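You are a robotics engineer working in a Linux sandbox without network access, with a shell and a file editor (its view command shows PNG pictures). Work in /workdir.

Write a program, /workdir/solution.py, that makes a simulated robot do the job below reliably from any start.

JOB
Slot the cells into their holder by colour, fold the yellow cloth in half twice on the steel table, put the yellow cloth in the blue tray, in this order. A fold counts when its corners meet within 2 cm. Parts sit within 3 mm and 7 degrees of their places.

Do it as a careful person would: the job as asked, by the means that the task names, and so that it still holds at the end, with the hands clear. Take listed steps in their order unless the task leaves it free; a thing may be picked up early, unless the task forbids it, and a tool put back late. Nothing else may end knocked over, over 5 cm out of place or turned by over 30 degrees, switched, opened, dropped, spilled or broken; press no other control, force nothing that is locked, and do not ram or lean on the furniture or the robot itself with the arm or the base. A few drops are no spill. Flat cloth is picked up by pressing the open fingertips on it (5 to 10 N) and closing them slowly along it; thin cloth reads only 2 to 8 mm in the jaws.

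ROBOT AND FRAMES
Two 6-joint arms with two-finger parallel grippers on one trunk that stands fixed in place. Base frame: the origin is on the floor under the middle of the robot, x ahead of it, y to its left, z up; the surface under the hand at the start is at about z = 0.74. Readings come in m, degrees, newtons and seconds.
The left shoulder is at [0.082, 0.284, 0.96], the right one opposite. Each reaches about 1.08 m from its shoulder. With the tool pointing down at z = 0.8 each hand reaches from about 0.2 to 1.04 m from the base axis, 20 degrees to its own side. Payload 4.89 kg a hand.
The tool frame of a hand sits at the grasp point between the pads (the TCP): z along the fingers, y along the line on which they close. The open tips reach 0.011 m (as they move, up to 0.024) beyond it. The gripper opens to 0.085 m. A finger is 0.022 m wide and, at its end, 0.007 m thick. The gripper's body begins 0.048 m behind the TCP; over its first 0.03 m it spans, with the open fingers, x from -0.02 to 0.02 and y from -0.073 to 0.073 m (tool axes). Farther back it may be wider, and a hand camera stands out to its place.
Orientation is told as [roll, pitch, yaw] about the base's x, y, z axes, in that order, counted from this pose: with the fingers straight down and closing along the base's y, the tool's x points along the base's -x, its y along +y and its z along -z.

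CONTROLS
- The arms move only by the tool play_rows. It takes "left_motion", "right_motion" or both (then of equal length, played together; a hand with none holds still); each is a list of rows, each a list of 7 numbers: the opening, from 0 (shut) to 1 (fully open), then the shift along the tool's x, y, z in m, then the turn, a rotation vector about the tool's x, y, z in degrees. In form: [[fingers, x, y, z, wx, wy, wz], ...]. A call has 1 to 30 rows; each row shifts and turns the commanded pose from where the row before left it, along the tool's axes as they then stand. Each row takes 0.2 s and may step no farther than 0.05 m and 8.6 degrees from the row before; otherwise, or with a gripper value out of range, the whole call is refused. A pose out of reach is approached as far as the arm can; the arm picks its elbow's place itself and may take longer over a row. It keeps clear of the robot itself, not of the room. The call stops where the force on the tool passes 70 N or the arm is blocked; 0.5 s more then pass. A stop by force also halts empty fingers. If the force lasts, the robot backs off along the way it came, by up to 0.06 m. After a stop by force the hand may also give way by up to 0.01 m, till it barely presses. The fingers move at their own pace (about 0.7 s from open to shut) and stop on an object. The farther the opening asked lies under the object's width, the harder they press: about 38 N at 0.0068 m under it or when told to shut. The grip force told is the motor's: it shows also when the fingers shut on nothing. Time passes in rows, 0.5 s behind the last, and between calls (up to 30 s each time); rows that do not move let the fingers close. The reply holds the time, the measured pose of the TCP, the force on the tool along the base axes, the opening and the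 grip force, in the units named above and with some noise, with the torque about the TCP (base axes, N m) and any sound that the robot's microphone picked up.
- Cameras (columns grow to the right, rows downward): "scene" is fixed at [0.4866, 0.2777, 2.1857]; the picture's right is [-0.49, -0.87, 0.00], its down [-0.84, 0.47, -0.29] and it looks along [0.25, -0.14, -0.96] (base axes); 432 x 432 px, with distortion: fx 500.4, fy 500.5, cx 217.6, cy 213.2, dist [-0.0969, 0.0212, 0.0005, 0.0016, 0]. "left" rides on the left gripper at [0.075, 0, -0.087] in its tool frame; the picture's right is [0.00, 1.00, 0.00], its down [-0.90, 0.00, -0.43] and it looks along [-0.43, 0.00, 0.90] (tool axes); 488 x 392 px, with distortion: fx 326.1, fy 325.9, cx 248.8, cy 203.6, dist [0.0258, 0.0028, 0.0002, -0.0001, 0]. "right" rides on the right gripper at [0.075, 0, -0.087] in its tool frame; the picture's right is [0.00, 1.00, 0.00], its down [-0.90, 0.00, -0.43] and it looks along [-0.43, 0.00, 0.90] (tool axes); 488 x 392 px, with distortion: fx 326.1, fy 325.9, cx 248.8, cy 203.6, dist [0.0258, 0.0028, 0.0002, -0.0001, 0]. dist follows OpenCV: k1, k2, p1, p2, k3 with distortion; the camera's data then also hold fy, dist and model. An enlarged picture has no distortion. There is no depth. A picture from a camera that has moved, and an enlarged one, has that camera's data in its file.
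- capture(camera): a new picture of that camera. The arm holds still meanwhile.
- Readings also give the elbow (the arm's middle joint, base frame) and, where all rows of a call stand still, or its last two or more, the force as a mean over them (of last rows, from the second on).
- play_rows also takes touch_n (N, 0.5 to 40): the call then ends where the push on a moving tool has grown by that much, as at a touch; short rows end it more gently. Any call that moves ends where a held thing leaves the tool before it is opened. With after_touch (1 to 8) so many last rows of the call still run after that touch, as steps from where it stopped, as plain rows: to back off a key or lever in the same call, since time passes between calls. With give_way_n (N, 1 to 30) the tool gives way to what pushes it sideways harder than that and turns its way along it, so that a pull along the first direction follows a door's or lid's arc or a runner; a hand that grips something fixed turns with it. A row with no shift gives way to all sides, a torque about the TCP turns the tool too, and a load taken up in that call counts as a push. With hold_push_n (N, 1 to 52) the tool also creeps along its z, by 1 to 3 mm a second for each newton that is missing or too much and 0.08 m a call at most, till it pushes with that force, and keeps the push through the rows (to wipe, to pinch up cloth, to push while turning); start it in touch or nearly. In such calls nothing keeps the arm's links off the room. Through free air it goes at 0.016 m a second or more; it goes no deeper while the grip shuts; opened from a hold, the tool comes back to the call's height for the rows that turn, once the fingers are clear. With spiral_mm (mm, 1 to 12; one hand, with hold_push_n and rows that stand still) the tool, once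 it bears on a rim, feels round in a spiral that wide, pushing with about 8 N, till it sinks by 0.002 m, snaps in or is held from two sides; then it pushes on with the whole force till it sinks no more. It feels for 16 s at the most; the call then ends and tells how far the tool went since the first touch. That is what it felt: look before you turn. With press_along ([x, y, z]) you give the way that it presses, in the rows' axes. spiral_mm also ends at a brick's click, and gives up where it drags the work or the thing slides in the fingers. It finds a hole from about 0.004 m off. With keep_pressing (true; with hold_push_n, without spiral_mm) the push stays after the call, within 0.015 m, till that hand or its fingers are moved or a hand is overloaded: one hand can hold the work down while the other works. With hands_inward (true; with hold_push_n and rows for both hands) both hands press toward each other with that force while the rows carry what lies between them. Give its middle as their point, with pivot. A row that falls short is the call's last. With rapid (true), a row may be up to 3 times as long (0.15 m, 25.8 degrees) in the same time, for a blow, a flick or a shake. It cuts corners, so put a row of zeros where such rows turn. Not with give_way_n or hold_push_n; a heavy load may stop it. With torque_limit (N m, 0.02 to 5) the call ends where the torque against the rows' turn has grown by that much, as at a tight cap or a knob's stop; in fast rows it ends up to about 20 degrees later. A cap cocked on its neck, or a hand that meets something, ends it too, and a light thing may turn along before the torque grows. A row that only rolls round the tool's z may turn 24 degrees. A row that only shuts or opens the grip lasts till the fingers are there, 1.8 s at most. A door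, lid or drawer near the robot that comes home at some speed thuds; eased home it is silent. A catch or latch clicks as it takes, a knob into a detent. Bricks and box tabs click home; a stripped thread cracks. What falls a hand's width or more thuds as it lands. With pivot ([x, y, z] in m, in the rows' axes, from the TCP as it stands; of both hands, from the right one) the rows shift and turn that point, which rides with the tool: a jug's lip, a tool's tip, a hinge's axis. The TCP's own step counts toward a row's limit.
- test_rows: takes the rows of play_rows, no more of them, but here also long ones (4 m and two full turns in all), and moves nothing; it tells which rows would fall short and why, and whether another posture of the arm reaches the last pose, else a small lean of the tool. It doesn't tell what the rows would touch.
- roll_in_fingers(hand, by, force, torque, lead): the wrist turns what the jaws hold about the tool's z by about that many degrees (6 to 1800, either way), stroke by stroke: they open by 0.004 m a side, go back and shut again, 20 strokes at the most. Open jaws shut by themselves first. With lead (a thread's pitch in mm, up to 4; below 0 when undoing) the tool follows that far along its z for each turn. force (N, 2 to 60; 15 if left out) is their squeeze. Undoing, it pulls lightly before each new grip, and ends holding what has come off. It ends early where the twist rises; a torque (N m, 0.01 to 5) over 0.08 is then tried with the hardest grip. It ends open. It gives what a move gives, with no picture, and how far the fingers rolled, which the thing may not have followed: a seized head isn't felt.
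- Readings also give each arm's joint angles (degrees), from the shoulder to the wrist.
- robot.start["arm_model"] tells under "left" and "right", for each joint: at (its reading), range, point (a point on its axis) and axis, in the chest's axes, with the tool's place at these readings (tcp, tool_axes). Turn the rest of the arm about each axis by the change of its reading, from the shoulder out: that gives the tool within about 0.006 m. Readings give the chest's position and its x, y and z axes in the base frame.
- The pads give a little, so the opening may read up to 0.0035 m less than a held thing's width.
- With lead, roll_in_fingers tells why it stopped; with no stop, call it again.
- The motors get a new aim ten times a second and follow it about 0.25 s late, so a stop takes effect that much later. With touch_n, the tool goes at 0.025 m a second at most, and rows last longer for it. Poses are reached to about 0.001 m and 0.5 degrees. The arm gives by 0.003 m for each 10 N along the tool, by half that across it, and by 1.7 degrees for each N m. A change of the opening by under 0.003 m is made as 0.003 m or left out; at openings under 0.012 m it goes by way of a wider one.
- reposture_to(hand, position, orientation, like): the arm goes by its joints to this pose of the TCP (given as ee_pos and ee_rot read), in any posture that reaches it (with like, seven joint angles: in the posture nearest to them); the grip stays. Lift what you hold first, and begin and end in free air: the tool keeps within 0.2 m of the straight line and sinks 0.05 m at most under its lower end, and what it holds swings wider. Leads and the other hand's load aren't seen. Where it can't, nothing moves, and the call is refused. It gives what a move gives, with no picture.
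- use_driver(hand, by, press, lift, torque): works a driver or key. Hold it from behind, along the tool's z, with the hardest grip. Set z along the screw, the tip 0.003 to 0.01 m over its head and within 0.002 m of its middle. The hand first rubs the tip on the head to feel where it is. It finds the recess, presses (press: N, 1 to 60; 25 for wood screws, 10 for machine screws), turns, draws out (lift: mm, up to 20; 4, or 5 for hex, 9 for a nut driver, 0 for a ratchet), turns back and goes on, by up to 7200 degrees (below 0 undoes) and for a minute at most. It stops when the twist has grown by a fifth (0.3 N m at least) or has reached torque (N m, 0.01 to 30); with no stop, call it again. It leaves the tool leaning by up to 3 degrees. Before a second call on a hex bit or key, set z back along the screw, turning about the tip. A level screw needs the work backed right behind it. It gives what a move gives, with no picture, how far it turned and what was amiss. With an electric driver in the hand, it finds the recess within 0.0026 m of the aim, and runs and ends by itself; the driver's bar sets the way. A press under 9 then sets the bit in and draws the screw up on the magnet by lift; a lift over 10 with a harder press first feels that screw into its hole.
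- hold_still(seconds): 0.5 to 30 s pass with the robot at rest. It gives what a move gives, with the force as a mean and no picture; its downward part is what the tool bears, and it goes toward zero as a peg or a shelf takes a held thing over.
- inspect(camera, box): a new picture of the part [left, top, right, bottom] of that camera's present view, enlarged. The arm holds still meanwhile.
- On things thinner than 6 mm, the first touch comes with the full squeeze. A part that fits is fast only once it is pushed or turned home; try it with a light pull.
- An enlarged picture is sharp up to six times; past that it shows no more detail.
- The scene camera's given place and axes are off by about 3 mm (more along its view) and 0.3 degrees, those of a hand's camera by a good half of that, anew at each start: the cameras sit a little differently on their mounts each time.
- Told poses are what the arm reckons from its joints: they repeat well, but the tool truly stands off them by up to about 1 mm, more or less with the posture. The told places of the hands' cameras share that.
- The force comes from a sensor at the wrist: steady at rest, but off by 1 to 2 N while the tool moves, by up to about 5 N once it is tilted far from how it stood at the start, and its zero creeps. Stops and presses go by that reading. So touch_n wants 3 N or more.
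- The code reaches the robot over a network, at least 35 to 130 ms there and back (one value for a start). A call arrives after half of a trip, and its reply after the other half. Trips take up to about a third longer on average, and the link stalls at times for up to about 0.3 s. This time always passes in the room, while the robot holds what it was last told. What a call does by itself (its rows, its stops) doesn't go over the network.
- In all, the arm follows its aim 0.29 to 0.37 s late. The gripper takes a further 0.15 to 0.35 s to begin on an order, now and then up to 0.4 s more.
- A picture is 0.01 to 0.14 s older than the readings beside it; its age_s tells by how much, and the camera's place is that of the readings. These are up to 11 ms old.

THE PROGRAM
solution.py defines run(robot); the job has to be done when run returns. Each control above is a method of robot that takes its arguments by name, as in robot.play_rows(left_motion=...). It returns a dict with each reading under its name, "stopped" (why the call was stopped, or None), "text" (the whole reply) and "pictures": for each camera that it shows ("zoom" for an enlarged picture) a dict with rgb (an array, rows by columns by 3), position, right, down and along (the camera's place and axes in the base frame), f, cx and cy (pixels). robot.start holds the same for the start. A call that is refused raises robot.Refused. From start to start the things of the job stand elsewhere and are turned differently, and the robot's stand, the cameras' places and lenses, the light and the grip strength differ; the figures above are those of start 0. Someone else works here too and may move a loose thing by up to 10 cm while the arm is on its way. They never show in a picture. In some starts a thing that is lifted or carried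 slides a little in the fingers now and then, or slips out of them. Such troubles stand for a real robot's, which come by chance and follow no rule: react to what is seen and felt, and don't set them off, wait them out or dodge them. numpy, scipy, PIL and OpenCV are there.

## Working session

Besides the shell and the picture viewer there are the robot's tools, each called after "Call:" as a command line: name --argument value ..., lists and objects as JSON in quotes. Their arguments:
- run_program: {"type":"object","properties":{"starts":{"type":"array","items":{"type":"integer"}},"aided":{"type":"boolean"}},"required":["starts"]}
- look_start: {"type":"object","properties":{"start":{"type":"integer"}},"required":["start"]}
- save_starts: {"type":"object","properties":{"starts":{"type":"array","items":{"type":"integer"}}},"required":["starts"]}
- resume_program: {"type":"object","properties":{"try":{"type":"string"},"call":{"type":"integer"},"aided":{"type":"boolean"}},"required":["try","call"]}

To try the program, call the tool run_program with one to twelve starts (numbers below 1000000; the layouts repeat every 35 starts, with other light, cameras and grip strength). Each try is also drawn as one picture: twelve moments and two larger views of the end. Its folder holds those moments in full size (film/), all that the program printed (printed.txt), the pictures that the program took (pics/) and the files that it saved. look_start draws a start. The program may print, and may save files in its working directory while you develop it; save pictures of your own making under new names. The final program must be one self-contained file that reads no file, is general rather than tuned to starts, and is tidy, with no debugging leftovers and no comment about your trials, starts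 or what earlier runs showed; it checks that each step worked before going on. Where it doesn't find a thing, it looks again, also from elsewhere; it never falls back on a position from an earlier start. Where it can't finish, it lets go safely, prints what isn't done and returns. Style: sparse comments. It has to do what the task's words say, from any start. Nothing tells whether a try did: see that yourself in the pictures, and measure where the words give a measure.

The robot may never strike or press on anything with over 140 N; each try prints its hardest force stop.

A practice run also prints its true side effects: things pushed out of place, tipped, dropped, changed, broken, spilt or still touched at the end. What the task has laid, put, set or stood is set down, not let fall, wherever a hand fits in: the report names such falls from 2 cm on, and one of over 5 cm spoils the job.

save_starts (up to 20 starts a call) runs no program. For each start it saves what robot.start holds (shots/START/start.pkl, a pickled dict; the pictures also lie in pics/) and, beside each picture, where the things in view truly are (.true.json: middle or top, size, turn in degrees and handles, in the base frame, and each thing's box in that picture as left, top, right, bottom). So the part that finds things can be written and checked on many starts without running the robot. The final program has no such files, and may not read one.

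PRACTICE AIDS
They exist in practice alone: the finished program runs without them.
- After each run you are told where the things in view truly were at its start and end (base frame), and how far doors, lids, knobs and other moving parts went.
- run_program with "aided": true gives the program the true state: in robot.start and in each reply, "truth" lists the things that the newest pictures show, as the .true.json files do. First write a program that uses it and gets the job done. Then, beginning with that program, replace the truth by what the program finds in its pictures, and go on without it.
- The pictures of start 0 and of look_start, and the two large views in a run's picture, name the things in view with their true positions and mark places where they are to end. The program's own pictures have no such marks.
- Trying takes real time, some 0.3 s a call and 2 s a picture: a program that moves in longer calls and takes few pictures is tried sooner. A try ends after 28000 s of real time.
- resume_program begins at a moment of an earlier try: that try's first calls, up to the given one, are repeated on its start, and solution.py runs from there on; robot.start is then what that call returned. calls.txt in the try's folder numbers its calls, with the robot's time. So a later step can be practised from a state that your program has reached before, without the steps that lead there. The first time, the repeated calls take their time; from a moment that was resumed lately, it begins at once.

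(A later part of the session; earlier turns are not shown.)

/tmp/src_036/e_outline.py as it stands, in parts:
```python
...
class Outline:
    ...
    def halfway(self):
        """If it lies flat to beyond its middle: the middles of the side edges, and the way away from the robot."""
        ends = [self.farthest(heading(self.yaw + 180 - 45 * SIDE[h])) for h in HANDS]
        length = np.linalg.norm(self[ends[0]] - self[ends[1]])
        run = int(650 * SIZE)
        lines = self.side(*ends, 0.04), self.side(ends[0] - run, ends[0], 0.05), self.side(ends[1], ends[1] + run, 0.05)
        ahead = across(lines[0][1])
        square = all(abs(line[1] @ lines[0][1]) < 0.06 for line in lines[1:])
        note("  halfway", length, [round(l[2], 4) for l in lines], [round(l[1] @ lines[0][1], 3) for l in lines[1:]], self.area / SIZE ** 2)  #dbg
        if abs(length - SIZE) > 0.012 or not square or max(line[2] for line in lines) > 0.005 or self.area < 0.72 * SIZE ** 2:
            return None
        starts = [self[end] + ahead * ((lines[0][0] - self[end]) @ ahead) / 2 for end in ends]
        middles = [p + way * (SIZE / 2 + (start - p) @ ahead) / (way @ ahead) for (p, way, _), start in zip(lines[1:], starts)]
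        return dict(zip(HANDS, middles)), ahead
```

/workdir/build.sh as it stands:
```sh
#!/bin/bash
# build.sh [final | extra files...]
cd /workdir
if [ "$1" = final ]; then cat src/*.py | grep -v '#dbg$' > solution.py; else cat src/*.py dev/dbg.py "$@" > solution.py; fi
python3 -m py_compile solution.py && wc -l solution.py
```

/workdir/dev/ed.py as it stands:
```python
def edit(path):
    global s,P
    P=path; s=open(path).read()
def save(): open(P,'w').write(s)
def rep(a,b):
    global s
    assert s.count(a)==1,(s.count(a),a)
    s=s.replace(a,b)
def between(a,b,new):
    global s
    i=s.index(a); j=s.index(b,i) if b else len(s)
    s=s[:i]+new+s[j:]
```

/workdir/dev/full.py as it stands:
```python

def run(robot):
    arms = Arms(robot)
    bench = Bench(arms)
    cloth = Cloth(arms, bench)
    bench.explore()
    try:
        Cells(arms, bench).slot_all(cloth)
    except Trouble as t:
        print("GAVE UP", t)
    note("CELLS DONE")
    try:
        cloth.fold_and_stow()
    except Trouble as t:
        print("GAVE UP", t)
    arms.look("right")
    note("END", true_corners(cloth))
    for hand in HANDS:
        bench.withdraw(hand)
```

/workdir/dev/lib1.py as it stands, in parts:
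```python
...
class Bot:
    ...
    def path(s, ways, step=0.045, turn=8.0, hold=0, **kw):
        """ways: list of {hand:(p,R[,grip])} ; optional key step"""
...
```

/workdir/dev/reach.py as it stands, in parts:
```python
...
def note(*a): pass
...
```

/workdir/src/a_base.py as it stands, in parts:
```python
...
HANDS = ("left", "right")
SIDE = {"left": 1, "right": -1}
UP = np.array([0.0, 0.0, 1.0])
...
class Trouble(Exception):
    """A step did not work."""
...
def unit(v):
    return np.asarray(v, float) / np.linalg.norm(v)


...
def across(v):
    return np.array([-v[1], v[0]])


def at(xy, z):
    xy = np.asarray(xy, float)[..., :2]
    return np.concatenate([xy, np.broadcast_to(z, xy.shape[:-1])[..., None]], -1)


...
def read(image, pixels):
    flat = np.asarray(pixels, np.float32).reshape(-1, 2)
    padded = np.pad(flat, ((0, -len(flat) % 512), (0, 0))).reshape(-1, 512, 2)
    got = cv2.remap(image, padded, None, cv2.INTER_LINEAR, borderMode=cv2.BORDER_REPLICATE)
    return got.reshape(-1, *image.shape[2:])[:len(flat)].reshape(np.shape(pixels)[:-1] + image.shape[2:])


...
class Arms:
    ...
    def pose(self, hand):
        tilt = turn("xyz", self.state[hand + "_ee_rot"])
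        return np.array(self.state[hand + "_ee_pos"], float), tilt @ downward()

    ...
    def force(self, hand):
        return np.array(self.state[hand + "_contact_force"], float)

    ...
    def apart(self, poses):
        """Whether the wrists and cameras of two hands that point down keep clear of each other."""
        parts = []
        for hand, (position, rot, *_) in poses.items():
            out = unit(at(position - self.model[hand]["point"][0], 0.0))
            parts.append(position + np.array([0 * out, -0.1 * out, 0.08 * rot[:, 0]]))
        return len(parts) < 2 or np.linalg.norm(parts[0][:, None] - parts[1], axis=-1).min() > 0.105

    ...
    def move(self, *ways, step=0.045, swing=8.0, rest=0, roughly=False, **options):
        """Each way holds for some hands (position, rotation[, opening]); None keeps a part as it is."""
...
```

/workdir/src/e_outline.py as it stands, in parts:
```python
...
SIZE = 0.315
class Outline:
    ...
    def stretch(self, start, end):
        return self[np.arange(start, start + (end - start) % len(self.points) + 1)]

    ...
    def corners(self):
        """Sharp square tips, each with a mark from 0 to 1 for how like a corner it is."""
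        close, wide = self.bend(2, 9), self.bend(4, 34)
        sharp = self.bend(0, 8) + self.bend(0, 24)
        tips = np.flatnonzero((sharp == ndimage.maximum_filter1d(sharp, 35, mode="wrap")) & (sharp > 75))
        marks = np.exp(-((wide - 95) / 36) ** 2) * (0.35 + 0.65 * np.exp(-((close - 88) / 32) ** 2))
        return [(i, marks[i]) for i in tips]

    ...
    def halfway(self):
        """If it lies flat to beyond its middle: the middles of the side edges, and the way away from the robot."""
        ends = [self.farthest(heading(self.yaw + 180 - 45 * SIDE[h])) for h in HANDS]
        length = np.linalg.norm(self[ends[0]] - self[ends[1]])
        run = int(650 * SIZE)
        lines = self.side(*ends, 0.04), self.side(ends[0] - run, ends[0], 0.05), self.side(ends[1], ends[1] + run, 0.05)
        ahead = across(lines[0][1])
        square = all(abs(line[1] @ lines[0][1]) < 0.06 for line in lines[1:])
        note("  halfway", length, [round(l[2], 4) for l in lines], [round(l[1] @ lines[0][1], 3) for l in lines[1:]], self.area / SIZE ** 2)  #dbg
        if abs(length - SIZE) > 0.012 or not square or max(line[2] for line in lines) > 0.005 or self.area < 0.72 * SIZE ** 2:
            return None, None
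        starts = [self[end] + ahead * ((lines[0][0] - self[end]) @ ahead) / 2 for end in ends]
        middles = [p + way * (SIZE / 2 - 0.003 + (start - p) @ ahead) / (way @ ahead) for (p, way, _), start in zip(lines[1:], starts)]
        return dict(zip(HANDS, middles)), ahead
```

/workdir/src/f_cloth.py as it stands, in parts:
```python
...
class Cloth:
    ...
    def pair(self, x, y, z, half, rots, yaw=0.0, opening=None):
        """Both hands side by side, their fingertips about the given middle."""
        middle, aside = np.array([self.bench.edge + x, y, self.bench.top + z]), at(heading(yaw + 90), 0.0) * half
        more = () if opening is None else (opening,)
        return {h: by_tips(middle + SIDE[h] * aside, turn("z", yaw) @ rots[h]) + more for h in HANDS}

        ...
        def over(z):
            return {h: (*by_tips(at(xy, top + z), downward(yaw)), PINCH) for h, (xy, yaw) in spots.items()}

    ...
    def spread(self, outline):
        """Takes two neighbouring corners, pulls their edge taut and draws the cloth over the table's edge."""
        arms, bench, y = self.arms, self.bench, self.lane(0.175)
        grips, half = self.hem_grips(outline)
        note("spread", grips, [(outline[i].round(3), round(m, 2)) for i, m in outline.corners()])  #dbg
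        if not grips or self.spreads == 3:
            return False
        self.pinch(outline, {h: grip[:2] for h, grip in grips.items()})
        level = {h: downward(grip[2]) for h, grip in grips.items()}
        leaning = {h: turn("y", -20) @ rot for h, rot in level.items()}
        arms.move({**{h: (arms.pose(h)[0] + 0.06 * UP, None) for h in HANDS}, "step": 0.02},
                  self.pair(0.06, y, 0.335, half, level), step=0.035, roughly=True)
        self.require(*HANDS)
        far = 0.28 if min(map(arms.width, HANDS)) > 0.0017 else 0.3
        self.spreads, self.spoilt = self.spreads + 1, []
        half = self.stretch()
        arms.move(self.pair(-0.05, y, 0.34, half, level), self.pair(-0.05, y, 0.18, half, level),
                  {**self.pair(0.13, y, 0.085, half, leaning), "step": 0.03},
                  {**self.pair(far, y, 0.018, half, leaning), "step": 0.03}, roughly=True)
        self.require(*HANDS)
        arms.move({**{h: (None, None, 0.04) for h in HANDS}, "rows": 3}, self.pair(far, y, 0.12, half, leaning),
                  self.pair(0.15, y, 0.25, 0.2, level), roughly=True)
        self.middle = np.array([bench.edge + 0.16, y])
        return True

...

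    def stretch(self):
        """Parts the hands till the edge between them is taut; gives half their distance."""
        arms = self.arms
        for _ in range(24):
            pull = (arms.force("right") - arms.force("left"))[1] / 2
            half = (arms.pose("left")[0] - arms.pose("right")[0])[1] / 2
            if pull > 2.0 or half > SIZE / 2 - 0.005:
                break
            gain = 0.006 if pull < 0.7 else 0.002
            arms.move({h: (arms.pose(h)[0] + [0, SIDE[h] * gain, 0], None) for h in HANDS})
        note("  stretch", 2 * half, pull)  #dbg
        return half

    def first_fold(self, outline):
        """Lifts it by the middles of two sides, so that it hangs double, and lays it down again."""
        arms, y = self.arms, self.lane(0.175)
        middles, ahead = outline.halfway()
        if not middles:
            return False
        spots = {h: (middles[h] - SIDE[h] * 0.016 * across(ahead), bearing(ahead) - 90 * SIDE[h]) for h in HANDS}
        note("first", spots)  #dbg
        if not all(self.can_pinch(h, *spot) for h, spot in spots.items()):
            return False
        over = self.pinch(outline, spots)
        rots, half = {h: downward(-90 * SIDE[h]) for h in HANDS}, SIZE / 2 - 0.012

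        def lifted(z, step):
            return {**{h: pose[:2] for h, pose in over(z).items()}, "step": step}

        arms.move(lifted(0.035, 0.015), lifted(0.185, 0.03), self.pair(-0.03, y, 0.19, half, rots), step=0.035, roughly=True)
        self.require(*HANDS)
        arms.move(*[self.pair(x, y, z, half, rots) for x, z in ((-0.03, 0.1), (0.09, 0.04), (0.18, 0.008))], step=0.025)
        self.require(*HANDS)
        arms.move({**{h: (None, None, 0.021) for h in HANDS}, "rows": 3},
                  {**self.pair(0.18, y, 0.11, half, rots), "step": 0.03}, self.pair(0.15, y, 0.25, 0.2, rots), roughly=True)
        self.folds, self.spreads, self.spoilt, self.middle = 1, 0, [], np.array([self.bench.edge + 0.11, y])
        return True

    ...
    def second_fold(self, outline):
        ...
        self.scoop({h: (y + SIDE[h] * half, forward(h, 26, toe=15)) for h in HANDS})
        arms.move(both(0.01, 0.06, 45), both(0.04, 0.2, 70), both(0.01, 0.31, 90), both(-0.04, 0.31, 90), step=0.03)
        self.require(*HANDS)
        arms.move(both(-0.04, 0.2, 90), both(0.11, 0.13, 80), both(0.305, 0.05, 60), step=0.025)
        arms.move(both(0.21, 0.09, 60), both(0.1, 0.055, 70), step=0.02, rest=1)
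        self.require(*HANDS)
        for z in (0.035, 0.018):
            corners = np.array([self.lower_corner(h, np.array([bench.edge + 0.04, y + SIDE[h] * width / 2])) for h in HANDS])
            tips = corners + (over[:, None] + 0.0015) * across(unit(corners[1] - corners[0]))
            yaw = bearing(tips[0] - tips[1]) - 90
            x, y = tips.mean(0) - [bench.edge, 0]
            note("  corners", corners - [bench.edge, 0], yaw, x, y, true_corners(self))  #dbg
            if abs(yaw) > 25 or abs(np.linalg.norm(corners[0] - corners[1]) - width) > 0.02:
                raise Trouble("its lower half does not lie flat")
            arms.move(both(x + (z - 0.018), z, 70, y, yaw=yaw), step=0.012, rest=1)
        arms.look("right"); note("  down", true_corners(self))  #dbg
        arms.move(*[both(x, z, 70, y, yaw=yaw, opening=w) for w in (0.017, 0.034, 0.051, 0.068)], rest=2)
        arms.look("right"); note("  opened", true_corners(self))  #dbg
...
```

View /workdir/view/a.png

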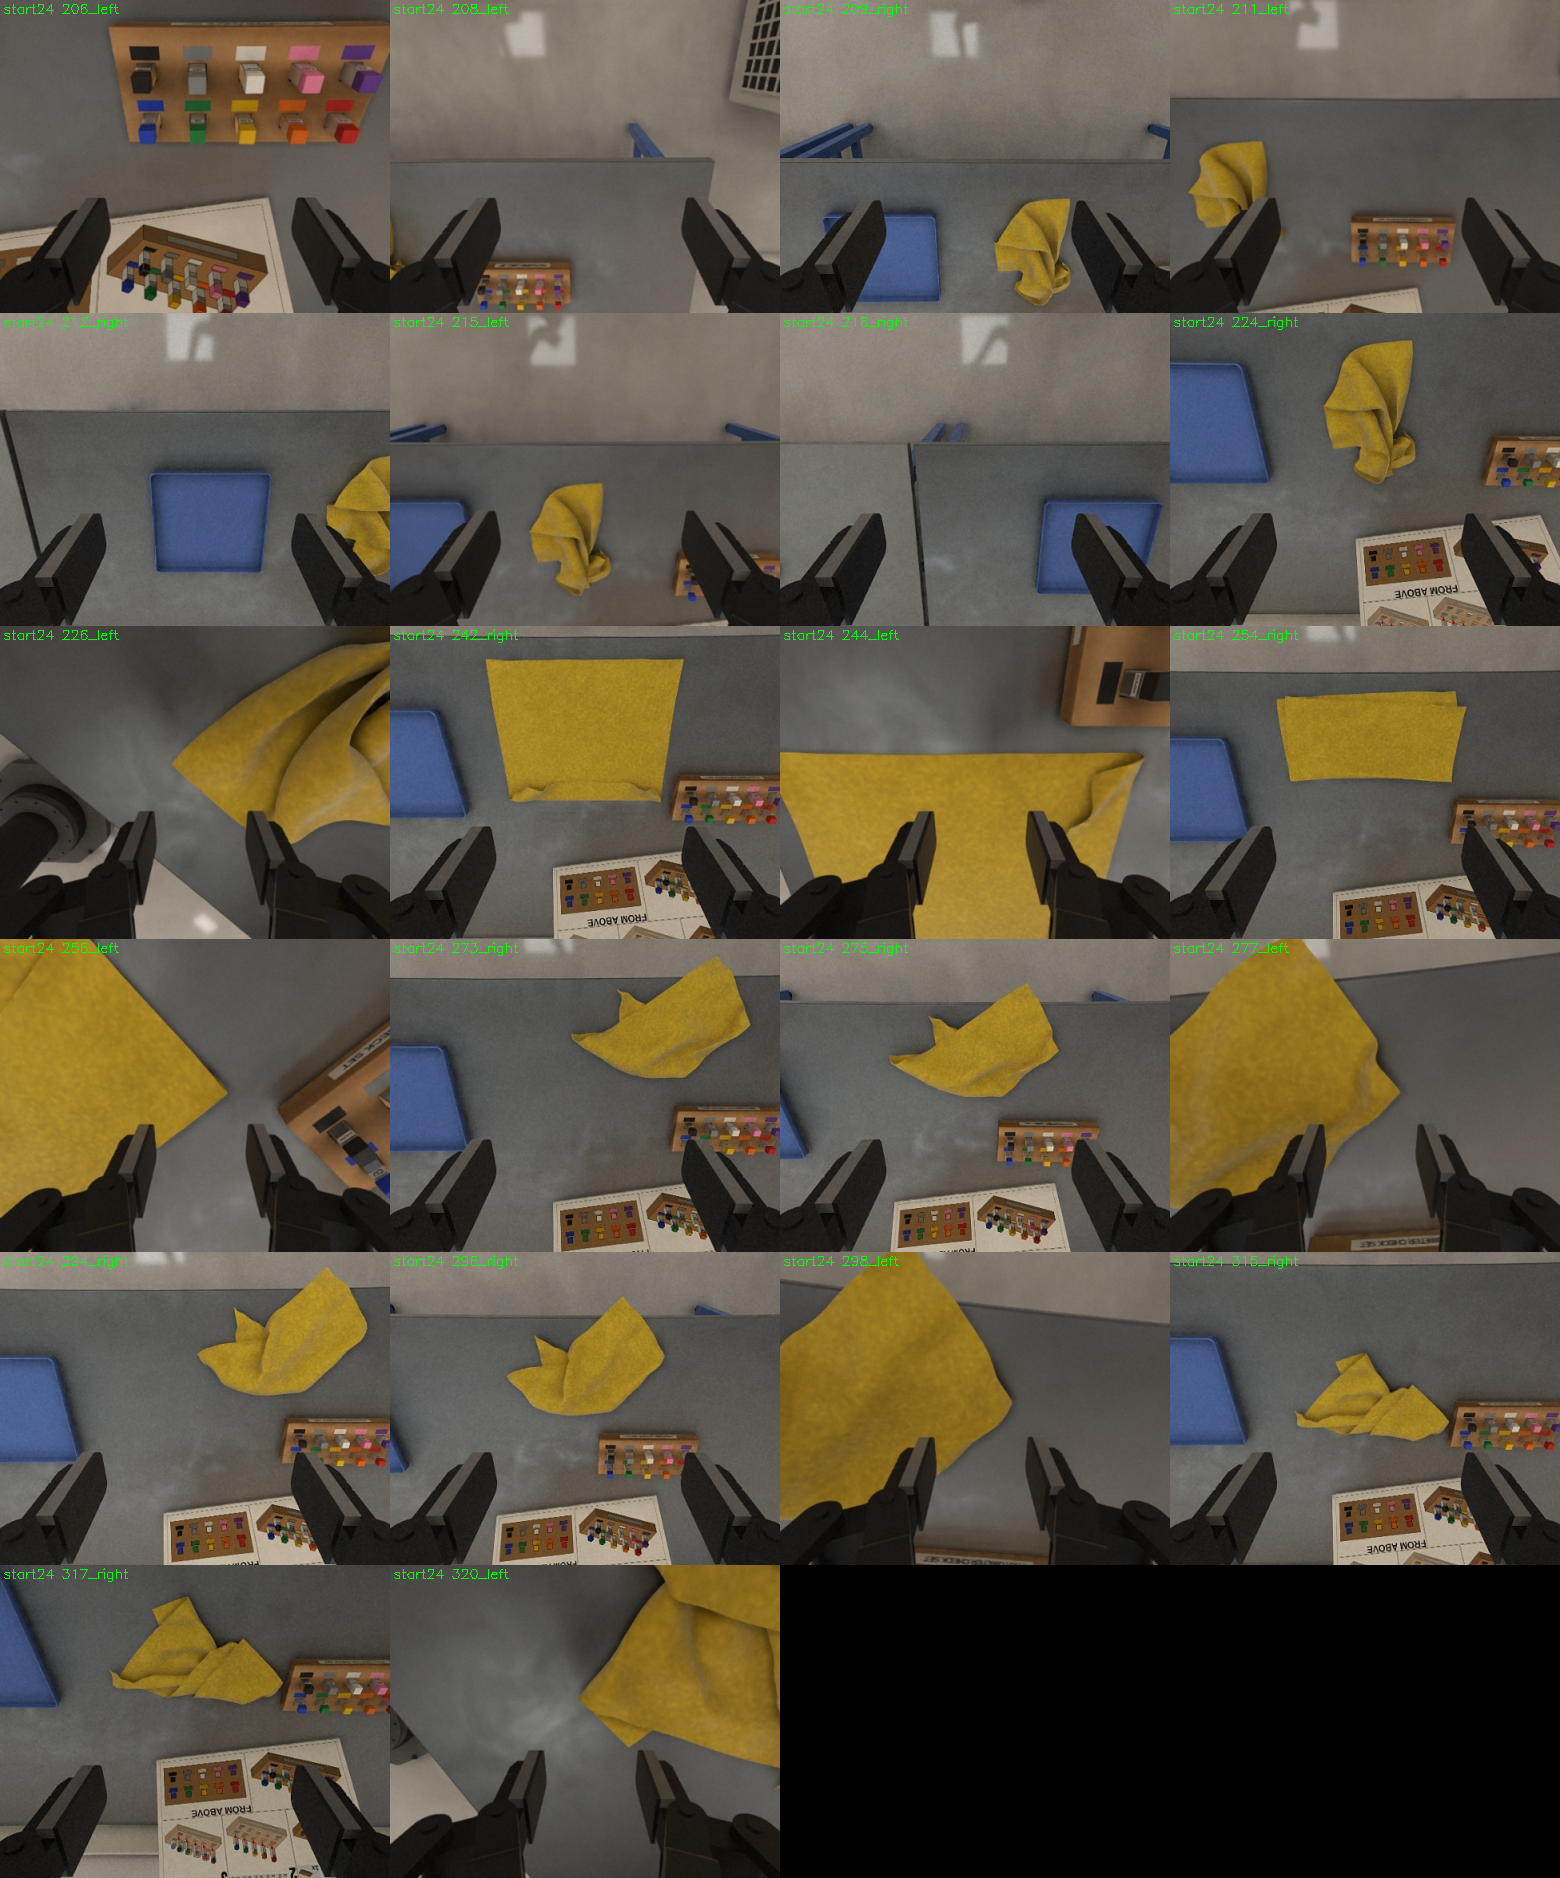

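```bash
cd /workdir && cat > dev/first.py <<'E'
import sys,glob,re,numpy as np
from numpy import array
for run in sys.argv[1:]:
  for d in sorted(glob.glob(f'runs/{run}_*')):
    L=open(d+'/log.txt').read().split('\n'); edge=None; P=None; pend=None
    for l in L:
        w=l.split()
        if len(w)>3 and w[2]=='edge': edge=float(w[3])
        if len(w)>3 and w[2]=='look' and 'TRUE' in l and edge:
            Q=np.array(eval(l.split('TRUE')[1]))[:,:2]
            if pend:
                i,j,k,m,offs=pend
                print(d[5:],'pinch from near corner L,R',offs,'len',round(np.linalg.norm(P[i]-P[j])),' near-far L',Q[i]-Q[k],'R',Q[j]-Q[m])
                pend=None
            P=Q
        if len(w)>3 and w[2]=='first':
            S=eval(l.split('first ')[1]); o=np.argsort(P[:,0]); n=sorted(o[:2],key=lambda i:-P[i,1]); f=sorted(o[2:],key=lambda i:-P[i,1])
            u=P[n[0]]-P[n[1]]; u=u/np.linalg.norm(u); a=np.array([u[1],-u[0]])
            offs=[(round(float(((S[h][0]-[edge,0])*1000-P[i])@a),1),round(float(((S[h][0]-[edge,0])*1000-P[i])@u),1)) for h,i in zip(('left','right'),n)]
            pend=(*n,*f,offs)
E
python3 dev/first.py 036 038
```

```text
036_start0 pinch from near corner L,R [(157.2, -22.8), (157.5, 11.1)] len 313  near-far L [-63  46] R [-34 -20]
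036_start10 pinch from near corner L,R [(156.3, -18.3), (156.2, 13.7)] len 314  near-far L [-6  7] R [-5  2]
036_start11 pinch from near corner L,R [(155.7, -18.7), (157.4, 14.7)] len 314  near-far L [-6  4] R [-6  3]
036_start18 pinch from near corner L,R [(152.0, -22.3), (152.3, 19.8)] len 318  near-far L [-1  5] R [-5  3]
036_start2 pinch from near corner L,R [(155.1, -11.6), (157.8, 19.4)] len 311  near-far L [-5  4] R [-7  6]
036_start25 pinch from near corner L,R [(161.9, -14.4), (163.3, 14.0)] len 311  near-far L [-5  5] R [-7  1]
036_start32 pinch from near corner L,R [(159.1, -17.2), (159.2, 17.0)] len 316  near-far L [-4  5] R [-6  1]
036_start33 pinch from near corner L,R [(155.2, -23.5), (153.8, 13.5)] len 315  near-far L [-2  7] R [-5  3]
036_start4 pinch from near corner L,R [(154.8, -18.8), (154.9, 13.6)] len 312  near-far L [-29 128] R [-115   32]
036_start6 pinch from near corner L,R [(155.9, -17.1), (156.0, 14.6)] len 315  near-far L [-6  5] R [-7  2]
036_start9 pinch from near corner L,R [(158.2, -18.3), (159.0, 15.1)] len 314  near-far L [-4  5] R [-6 -2]
038_start0 pinch from near corner L,R [(153.7, -23.1), (153.7, 14.9)] len 316  near-far L [-5  5] R [-4  2]
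038_start19 pinch from near corner L,R [(155.8, -23.4), (154.6, 14.0)] len 315  near-far L [-5  5] R [-5  3]
038_start2 pinch from near corner L,R [(153.6, -14.2), (154.4, 18.0)] len 311  near-far L [-4  9] R [-6  5]
038_start20 pinch from near corner L,R [(154.1, -18.7), (154.7, 14.8)] len 314  near-far L [-4  7] R [-6  6]
038_start21 pinch from near corner L,R [(156.2, -16.5), (158.1, 19.5)] len 315  near-far L [-4  7] R [-5  2]
038_start24 pinch from near corner L,R [(150.8, -15.3), (151.7, 14.4)] len 314  near-far L [25 22] R [-6 16]
038_start24 pinch from near corner L,R [(150.5, -7.1), (151.5, 18.9)] len 306  near-far L [-8 -9] R [-5 -5]
038_start26 pinch from near corner L,R [(154.8, -17.7), (155.3, 18.4)] len 315  near-far L [-5  4] R [-6  1]
038_start3 pinch from near corner L,R [(152.0, -20.8), (152.2, 14.2)] len 314  near-far L [-7  8] R [-8  6]
038_start34 pinch from near corner L,R [(154.2, -16.9), (154.7, 20.0)] len 315  near-far L [-3  7] R [-5 -1]
038_start4 pinch from near corner L,R [(151.1, -20.0), (150.5, 19.5)] len 317  near-far L [-3  7] R [-3  3]
038_start5 pinch from near corner L,R [(155.5, -17.7), (156.5, 15.3)] len 314  near-far L [-8  7] R [-7  1]
038_start6 pinch from near corner L,R [(153.9, -16.2), (154.2, 14.5)] len 313  near-far L [-3  6] R [-5  3]
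```

```bash
cd /workdir && for s in 34 5 0 20; do echo == $s; sed -n '/ first /,$p' runs/038_start$s/log.txt | grep TRUE | sed 's/\(\[[0-9 ]*\] *[a-zA-Z]*\).*TRUE/\1/' ; done; python3 - <<'E'
import cv2,glob,numpy as np,os
ims=[]
for s in (34,5,0,20):
    f=sorted(glob.glob(f'runs/038_start{s}/pics/*.png'),key=lambda f:int(os.path.basename(f).split('_')[0]))
    ims+=[cv2.imread(f[-3]),cv2.imread(f[-1])]
cv2.imwrite('view/a.png',np.vstack([np.hstack(ims[0::2]),np.hstack(ims[1::2])]))
E
```

```text
== 34
[238 455] look [[41,127,14],[39,-188,3],[44,-187,1],[44,120,1]]
[246 472] look [[-25,-114,5],[289,-119,3],[288,-114,1],[-18,-107,-10]]
 [ 0.0571 -0.1361]] 9.0081 0.0754 -0.0549 TRUE [[91,-109,79],[54,-138,1],[53,-131,3],[94,-106,71]]
 [ 0.0583 -0.1375]] 9.4219 0.0758 -0.0552 TRUE [[96,-129,60],[54,-138,1],[53,-131,3],[97,-126,52]]
[260 500]   down [[80,-130,42],[55,-139,1],[53,-131,3],[81,-126,34]]
[262 503]   opened [[58,-135,13],[55,-139,1],[53,-131,2],[60,-129,5]]
[266 512] look [[58,-135,13],[55,-139,1],[53,-131,2],[60,-129,5]]
[275 535] look [[123,80,11],[127,84,1],[128,76,2],[120,74,6]]
[282 554]   tray [[85,-395,204],[92,-422,199],[94,-405,200],[101,-401,201]]
[285 562]   down [[138,-327,17],[136,-331,5],[144,-326,6],[152,-325,10]]
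[290 570] look [[138,-329,17],[136,-331,5],[144,-326,6],[152,-325,10]]
[291 570] END [[138,-329,17],[136,-331,5],[144,-326,6],[152,-325,10]]
== 5
[223 390] look [[39,157,13],[39,-156,2],[46,-157,1],[47,150,1]]
[231 406] look [[-27,-76,-3],[285,-83,3],[286,-77,1],[-18,-64,-14]]
 [ 0.0585 -0.1014]] 9.8338 0.0771 -0.0208 TRUE [[91,-72,81],[57,-104,1],[54,-95,9],[93,-63,73]]
 [ 0.0592 -0.1012]] 10.0349 0.0776 -0.0208 TRUE [[98,-95,61],[57,-104,1],[54,-96,9],[98,-86,53]]
[245 432]   down [[81,-96,44],[57,-105,1],[55,-96,9],[81,-87,36]]
[247 436]   opened [[59,-101,11],[57,-105,1],[54,-97,7],[62,-91,6]]
[251 445] look [[59,-101,11],[57,-105,1],[54,-97,8],[62,-91,6]]
[260 466] look [[124,80,9],[127,84,1],[129,76,8],[120,72,6]]
[267 484]   tray [[89,-346,203],[88,-360,202],[90,-351,201],[99,-348,204]]
[270 492]   down [[143,-277,14],[140,-284,5],[143,-280,10],[153,-280,11]]
[275 500] look [[143,-279,15],[140,-284,5],[143,-280,10],[153,-281,11]]
[276 500] END [[143,-279,15],[140,-284,5],[143,-280,10],[153,-281,11]]
== 0
[232 421] look [[39,134,2],[42,-180,1],[46,-182,1],[44,129,1]]
[240 436] look [[-23,-115,-15],[284,-115,1],[286,-110,1],[-20,-107,-16]]
[248 448] look [[-23,-113,-9],[286,-114,1],[288,-110,1],[-20,-106,-9]]
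 [ 0.0563 -0.1296]] 5.8371 0.0777 -0.0493 TRUE [[92,-112,81],[55,-133,5],[53,-127,6],[93,-106,75]]
 [ 0.0568 -0.1291]] 5.718 0.0784 -0.049 TRUE [[93,-123,60],[55,-133,5],[53,-127,6],[93,-118,54]]
[262 475]   down [[76,-122,43],[56,-133,5],[54,-128,6],[77,-117,37]]
[264 478]   opened [[53,-126,13],[55,-134,3],[54,-128,3],[55,-121,7]]
[268 487] look [[52,-126,7],[55,-134,3],[53,-128,3],[54,-121,6]]
[277 508] look [[127,76,6],[125,85,3],[127,79,3],[125,72,5]]
[284 526]   tray [[81,-391,206],[86,-404,204],[88,-400,201],[96,-399,203]]
[287 534]   down [[140,-326,10],[136,-334,5],[139,-329,6],[148,-328,11]]
[292 542] look [[140,-328,11],[136,-334,5],[139,-329,6],[148,-328,12]]
[293 542] END [[140,-328,11],[136,-334,5],[139,-329,6],[148,-328,12]]
== 20
[232 409] look [[39,158,3],[37,-155,1],[43,-161,1],[43,151,2]]
[240 425] look [[-22,-76,-7],[287,-80,1],[292,-75,1],[-19,-69,-6]]
 [ 0.0543 -0.1008]] 7.4875 0.0736 -0.0211 TRUE [[92,-74,77],[55,-102,1],[52,-98,4],[93,-69,72]]
 [ 0.0549 -0.1017]] 7.3275 0.0744 -0.0212 TRUE [[92,-98,59],[55,-102,1],[52,-98,4],[92,-93,53]]
[254 452]   down [[76,-99,41],[55,-102,1],[52,-98,4],[76,-93,35]]
[256 454]   opened [[55,-103,8],[55,-102,1],[52,-98,3],[57,-96,7]]
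[260 464] look [[55,-103,8],[55,-102,1],[52,-98,3],[57,-96,7]]
[269 485] look [[125,84,8],[127,83,1],[129,79,4],[123,77,7]]
[276 502]   tray [[86,-285,204],[93,-308,201],[94,-297,198],[102,-294,199]]
[279 510]   down [[137,-222,10],[142,-226,5],[143,-221,7],[150,-221,12]]
[284 519] look [[137,-223,10],[142,-225,5],[143,-220,7],[150,-221,12]]
[285 519] END [[137,-223,10],[142,-225,5],[143,-220,7],[150,-221,12]]
```

View /workdir/view/a.png

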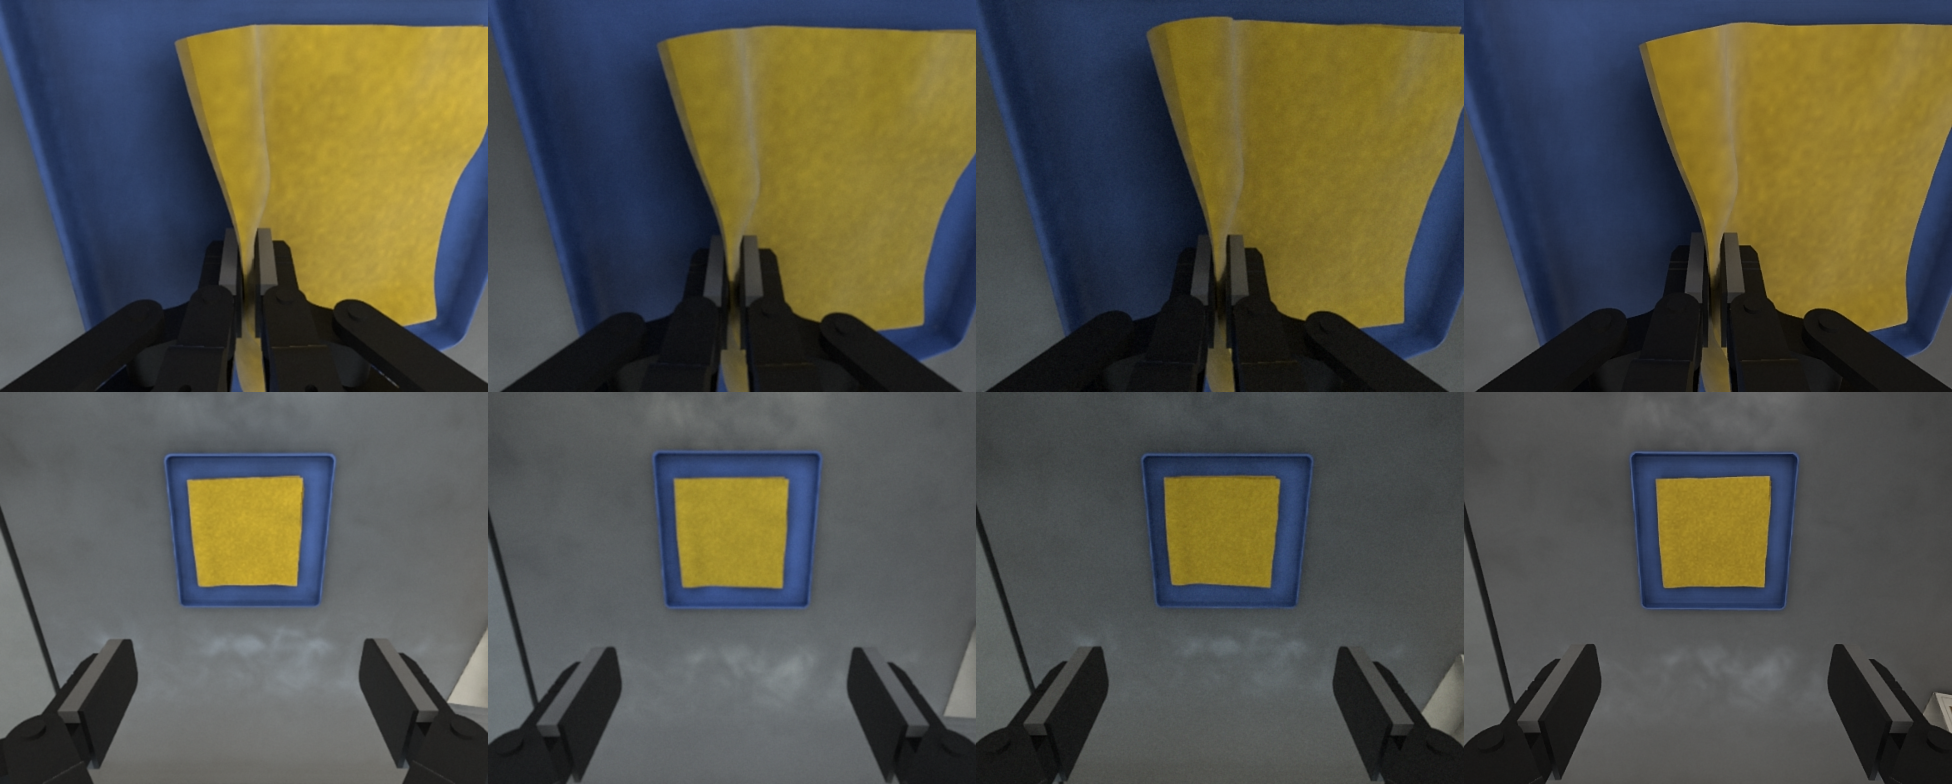

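```bash
cd /workdir && cat > dev/ins.py <<'E'
import sys,glob,re,numpy as np
rows=[]
for run in sys.argv[1:]:
  for d in sorted(glob.glob(f'runs/{run}_*')):
    cur={}
    for l in open(d+'/log.txt'):
        w=l.split()
        if len(w)<3: continue
        k=w[2]; nums=[float(x) for x in re.findall(r'-?\d+\.?\d*(?:e-?\d+)?',l.split(']',1)[1])]
        if k=='slot': cur=dict(run=d[5:],slot=int(nums[0]),lean=nums[5] if len(nums)>6 else None,ev='')
        if k=='hole': cur['hole']=nums
        if k=='held': cur['held']=nums
        if k=='SLID': cur['ev']+=' SLID%s'%nums
        if k=='near': cur['near']=nums
        if k=='insert': cur['ins']=nums; rows.append(cur)
        if k in('PUSH','SPIRAL'): cur['ev']+=f' {k}{np.round(nums[:3],1)}'
for r in rows:
    if r['ev']: print(r['run'],r['slot'],r['lean'],'held',r['held'][:3],'ins',np.round(r['ins'],1),r['ev'])
for lean in sorted({r['lean'] for r in rows}):
    R=[r for r in rows if r['lean']==lean]; ok=np.array([r['ins'][:3] for r in R if not r['ev']])
    print(lean,len(R),sum(bool(r['ev']) for r in R),ok.mean(0).round(2) if len(ok) else '',ok.std(0).round(2) if len(ok) else '')
E
python3 dev/ins.py 036 038
```

```text
036_start18 6 20.0 held [0.0007, 0.0018, 0.4505] ins [ 0.7 -0.3 -1.3  0.9  0.   1.1]  PUSH[  0.2   0.  -18.1]
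036_start32 0 0.0 held [0.0006, 0.0012, 0.7188] ins [ 0.3 -0.2 -2.3  0.1  0.  -0.6]  PUSH[ -0.2  -0.1 -18.4]
036_start32 9 0.0 held [0.0008, 0.0006, 0.7785] ins [-0.4 -0.1 -1.1 -0.3  0.7 -1. ]  PUSH[ -0.2   0.1 -18.1]
036_start33 3 0.0 held [0.0022, 0.0009, 0.663] ins [ 0.5 -0.1 -3.2  0.6  0.  -1.8]  PUSH[  0.5  -0.1 -18.7]
036_start4 4 20.0 held [0.0009, 0.0016, 0.631] ins [ 1.2 -0.1 -1.8 -1.6  0.1 -2.5]  PUSH[  1.5  -0.2 -18.1]
036_start6 1 10.0 held [0.0014, 0.0029, 0.6477] ins [-0.6 -0.5 -0.1 -0.2 -0.1 -0.1]  PUSH[-0.6 -0.6 -0.1] SPIRAL[  1.4  -0.1 -18.1]
036_start6 2 10.0 held [0.0013, 0.0024, 0.5942] ins [ 1.3 -0.  -2.4 -0.2  0.7 -1.3]  PUSH[  0.6   0.2 -18. ]
038_start0 1 10.0 held [-0.0005, 0.0004, 0.7429] ins [-0.2 -0.2 -2.5  1.1 -0.4 -0.5]  PUSH[ -0.   -0.2 -18.2]
038_start0 5 0.0 held [-0.0005, -0.0007, 0.7405] ins [ 0.4  0.6 -2.8  0.4  0.2 -0.9]  PUSH[  0.2   0.6 -18. ]
038_start20 0 0.0 held [0.0008, 0.0013, 0.6857] ins [-0.1  0.4 -2.5 -0.2  0.1  0.4]  PUSH[  0.1   0.5 -18.3]
038_start34 2 10.0 held [-0.0004, -0.0012, 0.7232] ins [ 0.1 -0.3 -1.9 -0.3  0.   1.8]  PUSH[  0.   -0.2 -18.1]
038_start34 4 15.0 held [-0.0007, -0.0012, 0.5217] ins [ 0.4  0.2 -1.  -0.7 -0.1  2.6]  PUSH[  0.5  -0.1 -18. ]
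038_start34 9 5.0 held [-0.0004, -0.0015, 0.7922] ins [ 0.1  0.2  0.7  0.3 -0.5  0.6]  PUSH[ 0.1  0.3 -0.4] SPIRAL[  1.8  -1.4 -17.5]
038_start4 9 10.0 held [0.001, 0.0016, 0.7873] ins [-0.5  0.2 -2.4 -0.2 -1.  -1.8]  PUSH[ -0.1   0.3 -18.1]
038_start5 2 0.0 held [-0.0018, -0.0003, 0.7972] ins [-0.  -0.   0.2  0.5  0.  -0.6]  PUSH[ -0.    0.1 -15.3]
038_start5 4 0.0 held [-0.0018, -0.0006, 0.7403] ins [ 0.1  0.8  0.1 -0.7  0.   0.1]  PUSH[  0.5   0.6 -16.5]
038_start6 1 10.0 held [0.0016, 0.0025, 0.6646] ins [-0.7  0.7 -0.2 -0.4  0.1  0.3]  PUSH[-0.7  0.7 -0.2] SPIRAL[  1.1   2.3 -18.3]
038_start6 2 10.0 held [0.0013, 0.0027, 0.6394] ins [-0.8  0.1 -0.2 -0.4  0.2  0.2]  PUSH[-0.8  0.1 -0.2] SPIRAL[  1.    0.  -18.3]
038_start6 3 10.0 held [0.0016, 0.0029, 0.5935] ins [-0.8  0.3  0.1 -0.5 -0.2  0.4]  PUSH[-0.4  0.4  0.1] SPIRAL[  2.4   1.2 -18.1]
038_start6 6 0.0 held [0.0015, 0.0012, 0.6142] ins [ 0.9  0.2 -2.6  0.   0.4 -0.7]  PUSH[  0.4   0.1 -18. ]
0.0 151 8 [  0.13  -0.05 -17.93] [0.36 0.33 0.42]
5.0 22 1 [ -0.     0.11 -17.9 ] [0.4  0.49 0.56]
10.0 49 8 [  0.15   0.   -17.95] [0.32 0.38 0.33]
15.0 12 1 [  0.09  -0.   -18.02] [0.26 0.41 0.15]
20.0 4 2 [ -0.06   0.05 -17.98] [0.1  0.06 0.14]
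25.0 1 0 [ -0.32   0.3  -17.98] [0. 0. 0.]
```

```bash
cd /workdir && cat > /tmp/e2.py <<'E'
exec(open('dev/ed.py').read())
edit('src/e_outline.py')
rep("(SIZE / 2 - 0.003 + (start - p) @ ahead)","(SIZE / 2 + (start - p) @ ahead)")
save()
edit('src/f_cloth.py')
rep('''        arms.move({**{h: (arms.pose(h)[0] + 0.06 * UP, None) for h in HANDS}, "step": 0.02},
                  self.pair(0.06, y, 0.335, half, level), step=0.035, roughly=True)
''','''        arms.move({h: (arms.pose(h)[0] + 0.06 * UP, None) for h in HANDS}, step=0.02, roughly=True)
        high = self.pair(0.06, y, 0.335, self.stretch(half), level)
        if not arms.apart(high):
            raise Trouble("the two pinches are too close together")
        arms.move(high, step=0.035, roughly=True)
''')
rep("half = self.stretch()","half = self.stretch(SIZE / 2 - 0.005)")
between("    def stretch(self):","    def first_fold",'''    def stretch(self, most):
        """Parts the hands till the edge between them is taut; gives half their distance."""
        arms = self.arms
        for _ in range(24):
            gap = at(arms.pose("left")[0] - arms.pose("right")[0], 0.0)
            half, pull = np.linalg.norm(gap) / 2, (arms.force("right") - arms.force("left")) @ unit(gap) / 2
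            if pull > 2.0 or half > most - 0.001:
                break
            gain = min(most - half, 0.006 if pull < 0.7 else 0.002) * unit(gap)
            arms.move({h: (arms.pose(h)[0] + SIDE[h] * gain, None) for h in HANDS}, roughly=True)
        note("  stretch", 2 * half, pull)  #dbg
        return min(half, most) if pull > 2.0 else most

''')
rep('''            tips = corners + (over[:, None] + 0.0015) * across(unit(corners[1] - corners[0]))
''','''            hem = unit(corners[1] - corners[0])
            tips = corners + over[:, None] * across(hem) + 0.0025 * hem
''')
save()
E
python3 /tmp/e2.py; grep -n "def stretch" -A14 src/f_cloth.py
```

```text
228:    def stretch(self, most):
229-        """Parts the hands till the edge between them is taut; gives half their distance."""
230-        arms = self.arms
231-        for _ in range(24):
232-            gap = at(arms.pose("left")[0] - arms.pose("right")[0], 0.0)
233-            half, pull = np.linalg.norm(gap) / 2, (arms.force("right") - arms.force("left")) @ unit(gap) / 2
234-            if pull > 2.0 or half > most - 0.001:
235-                break
236-            gain = min(most - half, 0.006 if pull < 0.7 else 0.002) * unit(gap)
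237-            arms.move({h: (arms.pose(h)[0] + SIDE[h] * gain, None) for h in HANDS}, roughly=True)
238-        note("  stretch", 2 * half, pull)  #dbg
239-        return min(half, most) if pull > 2.0 else most
240-
241-    def first_fold(self, outline):
242-        """Lifts it by the middles of two sides, so that it hangs double, and lays it down again."""
```

```bash
cd /workdir && cat > /tmp/e3.py <<'E'
exec(open('dev/ed.py').read())
edit('src/f_cloth.py')
rep("half > most - 0.001:","half > most:")
rep("gain = min(most - half, 0.006 if pull < 0.7 else 0.002) * unit(gap)","gain = (0.006 if pull < 0.7 else 0.002) * unit(gap)")
rep("return min(half, most) if pull > 2.0 else most","return min(half, most)")
save()
E
python3 /tmp/e3.py; ./build.sh dev/full.py
```

```text
1546 solution.py
```

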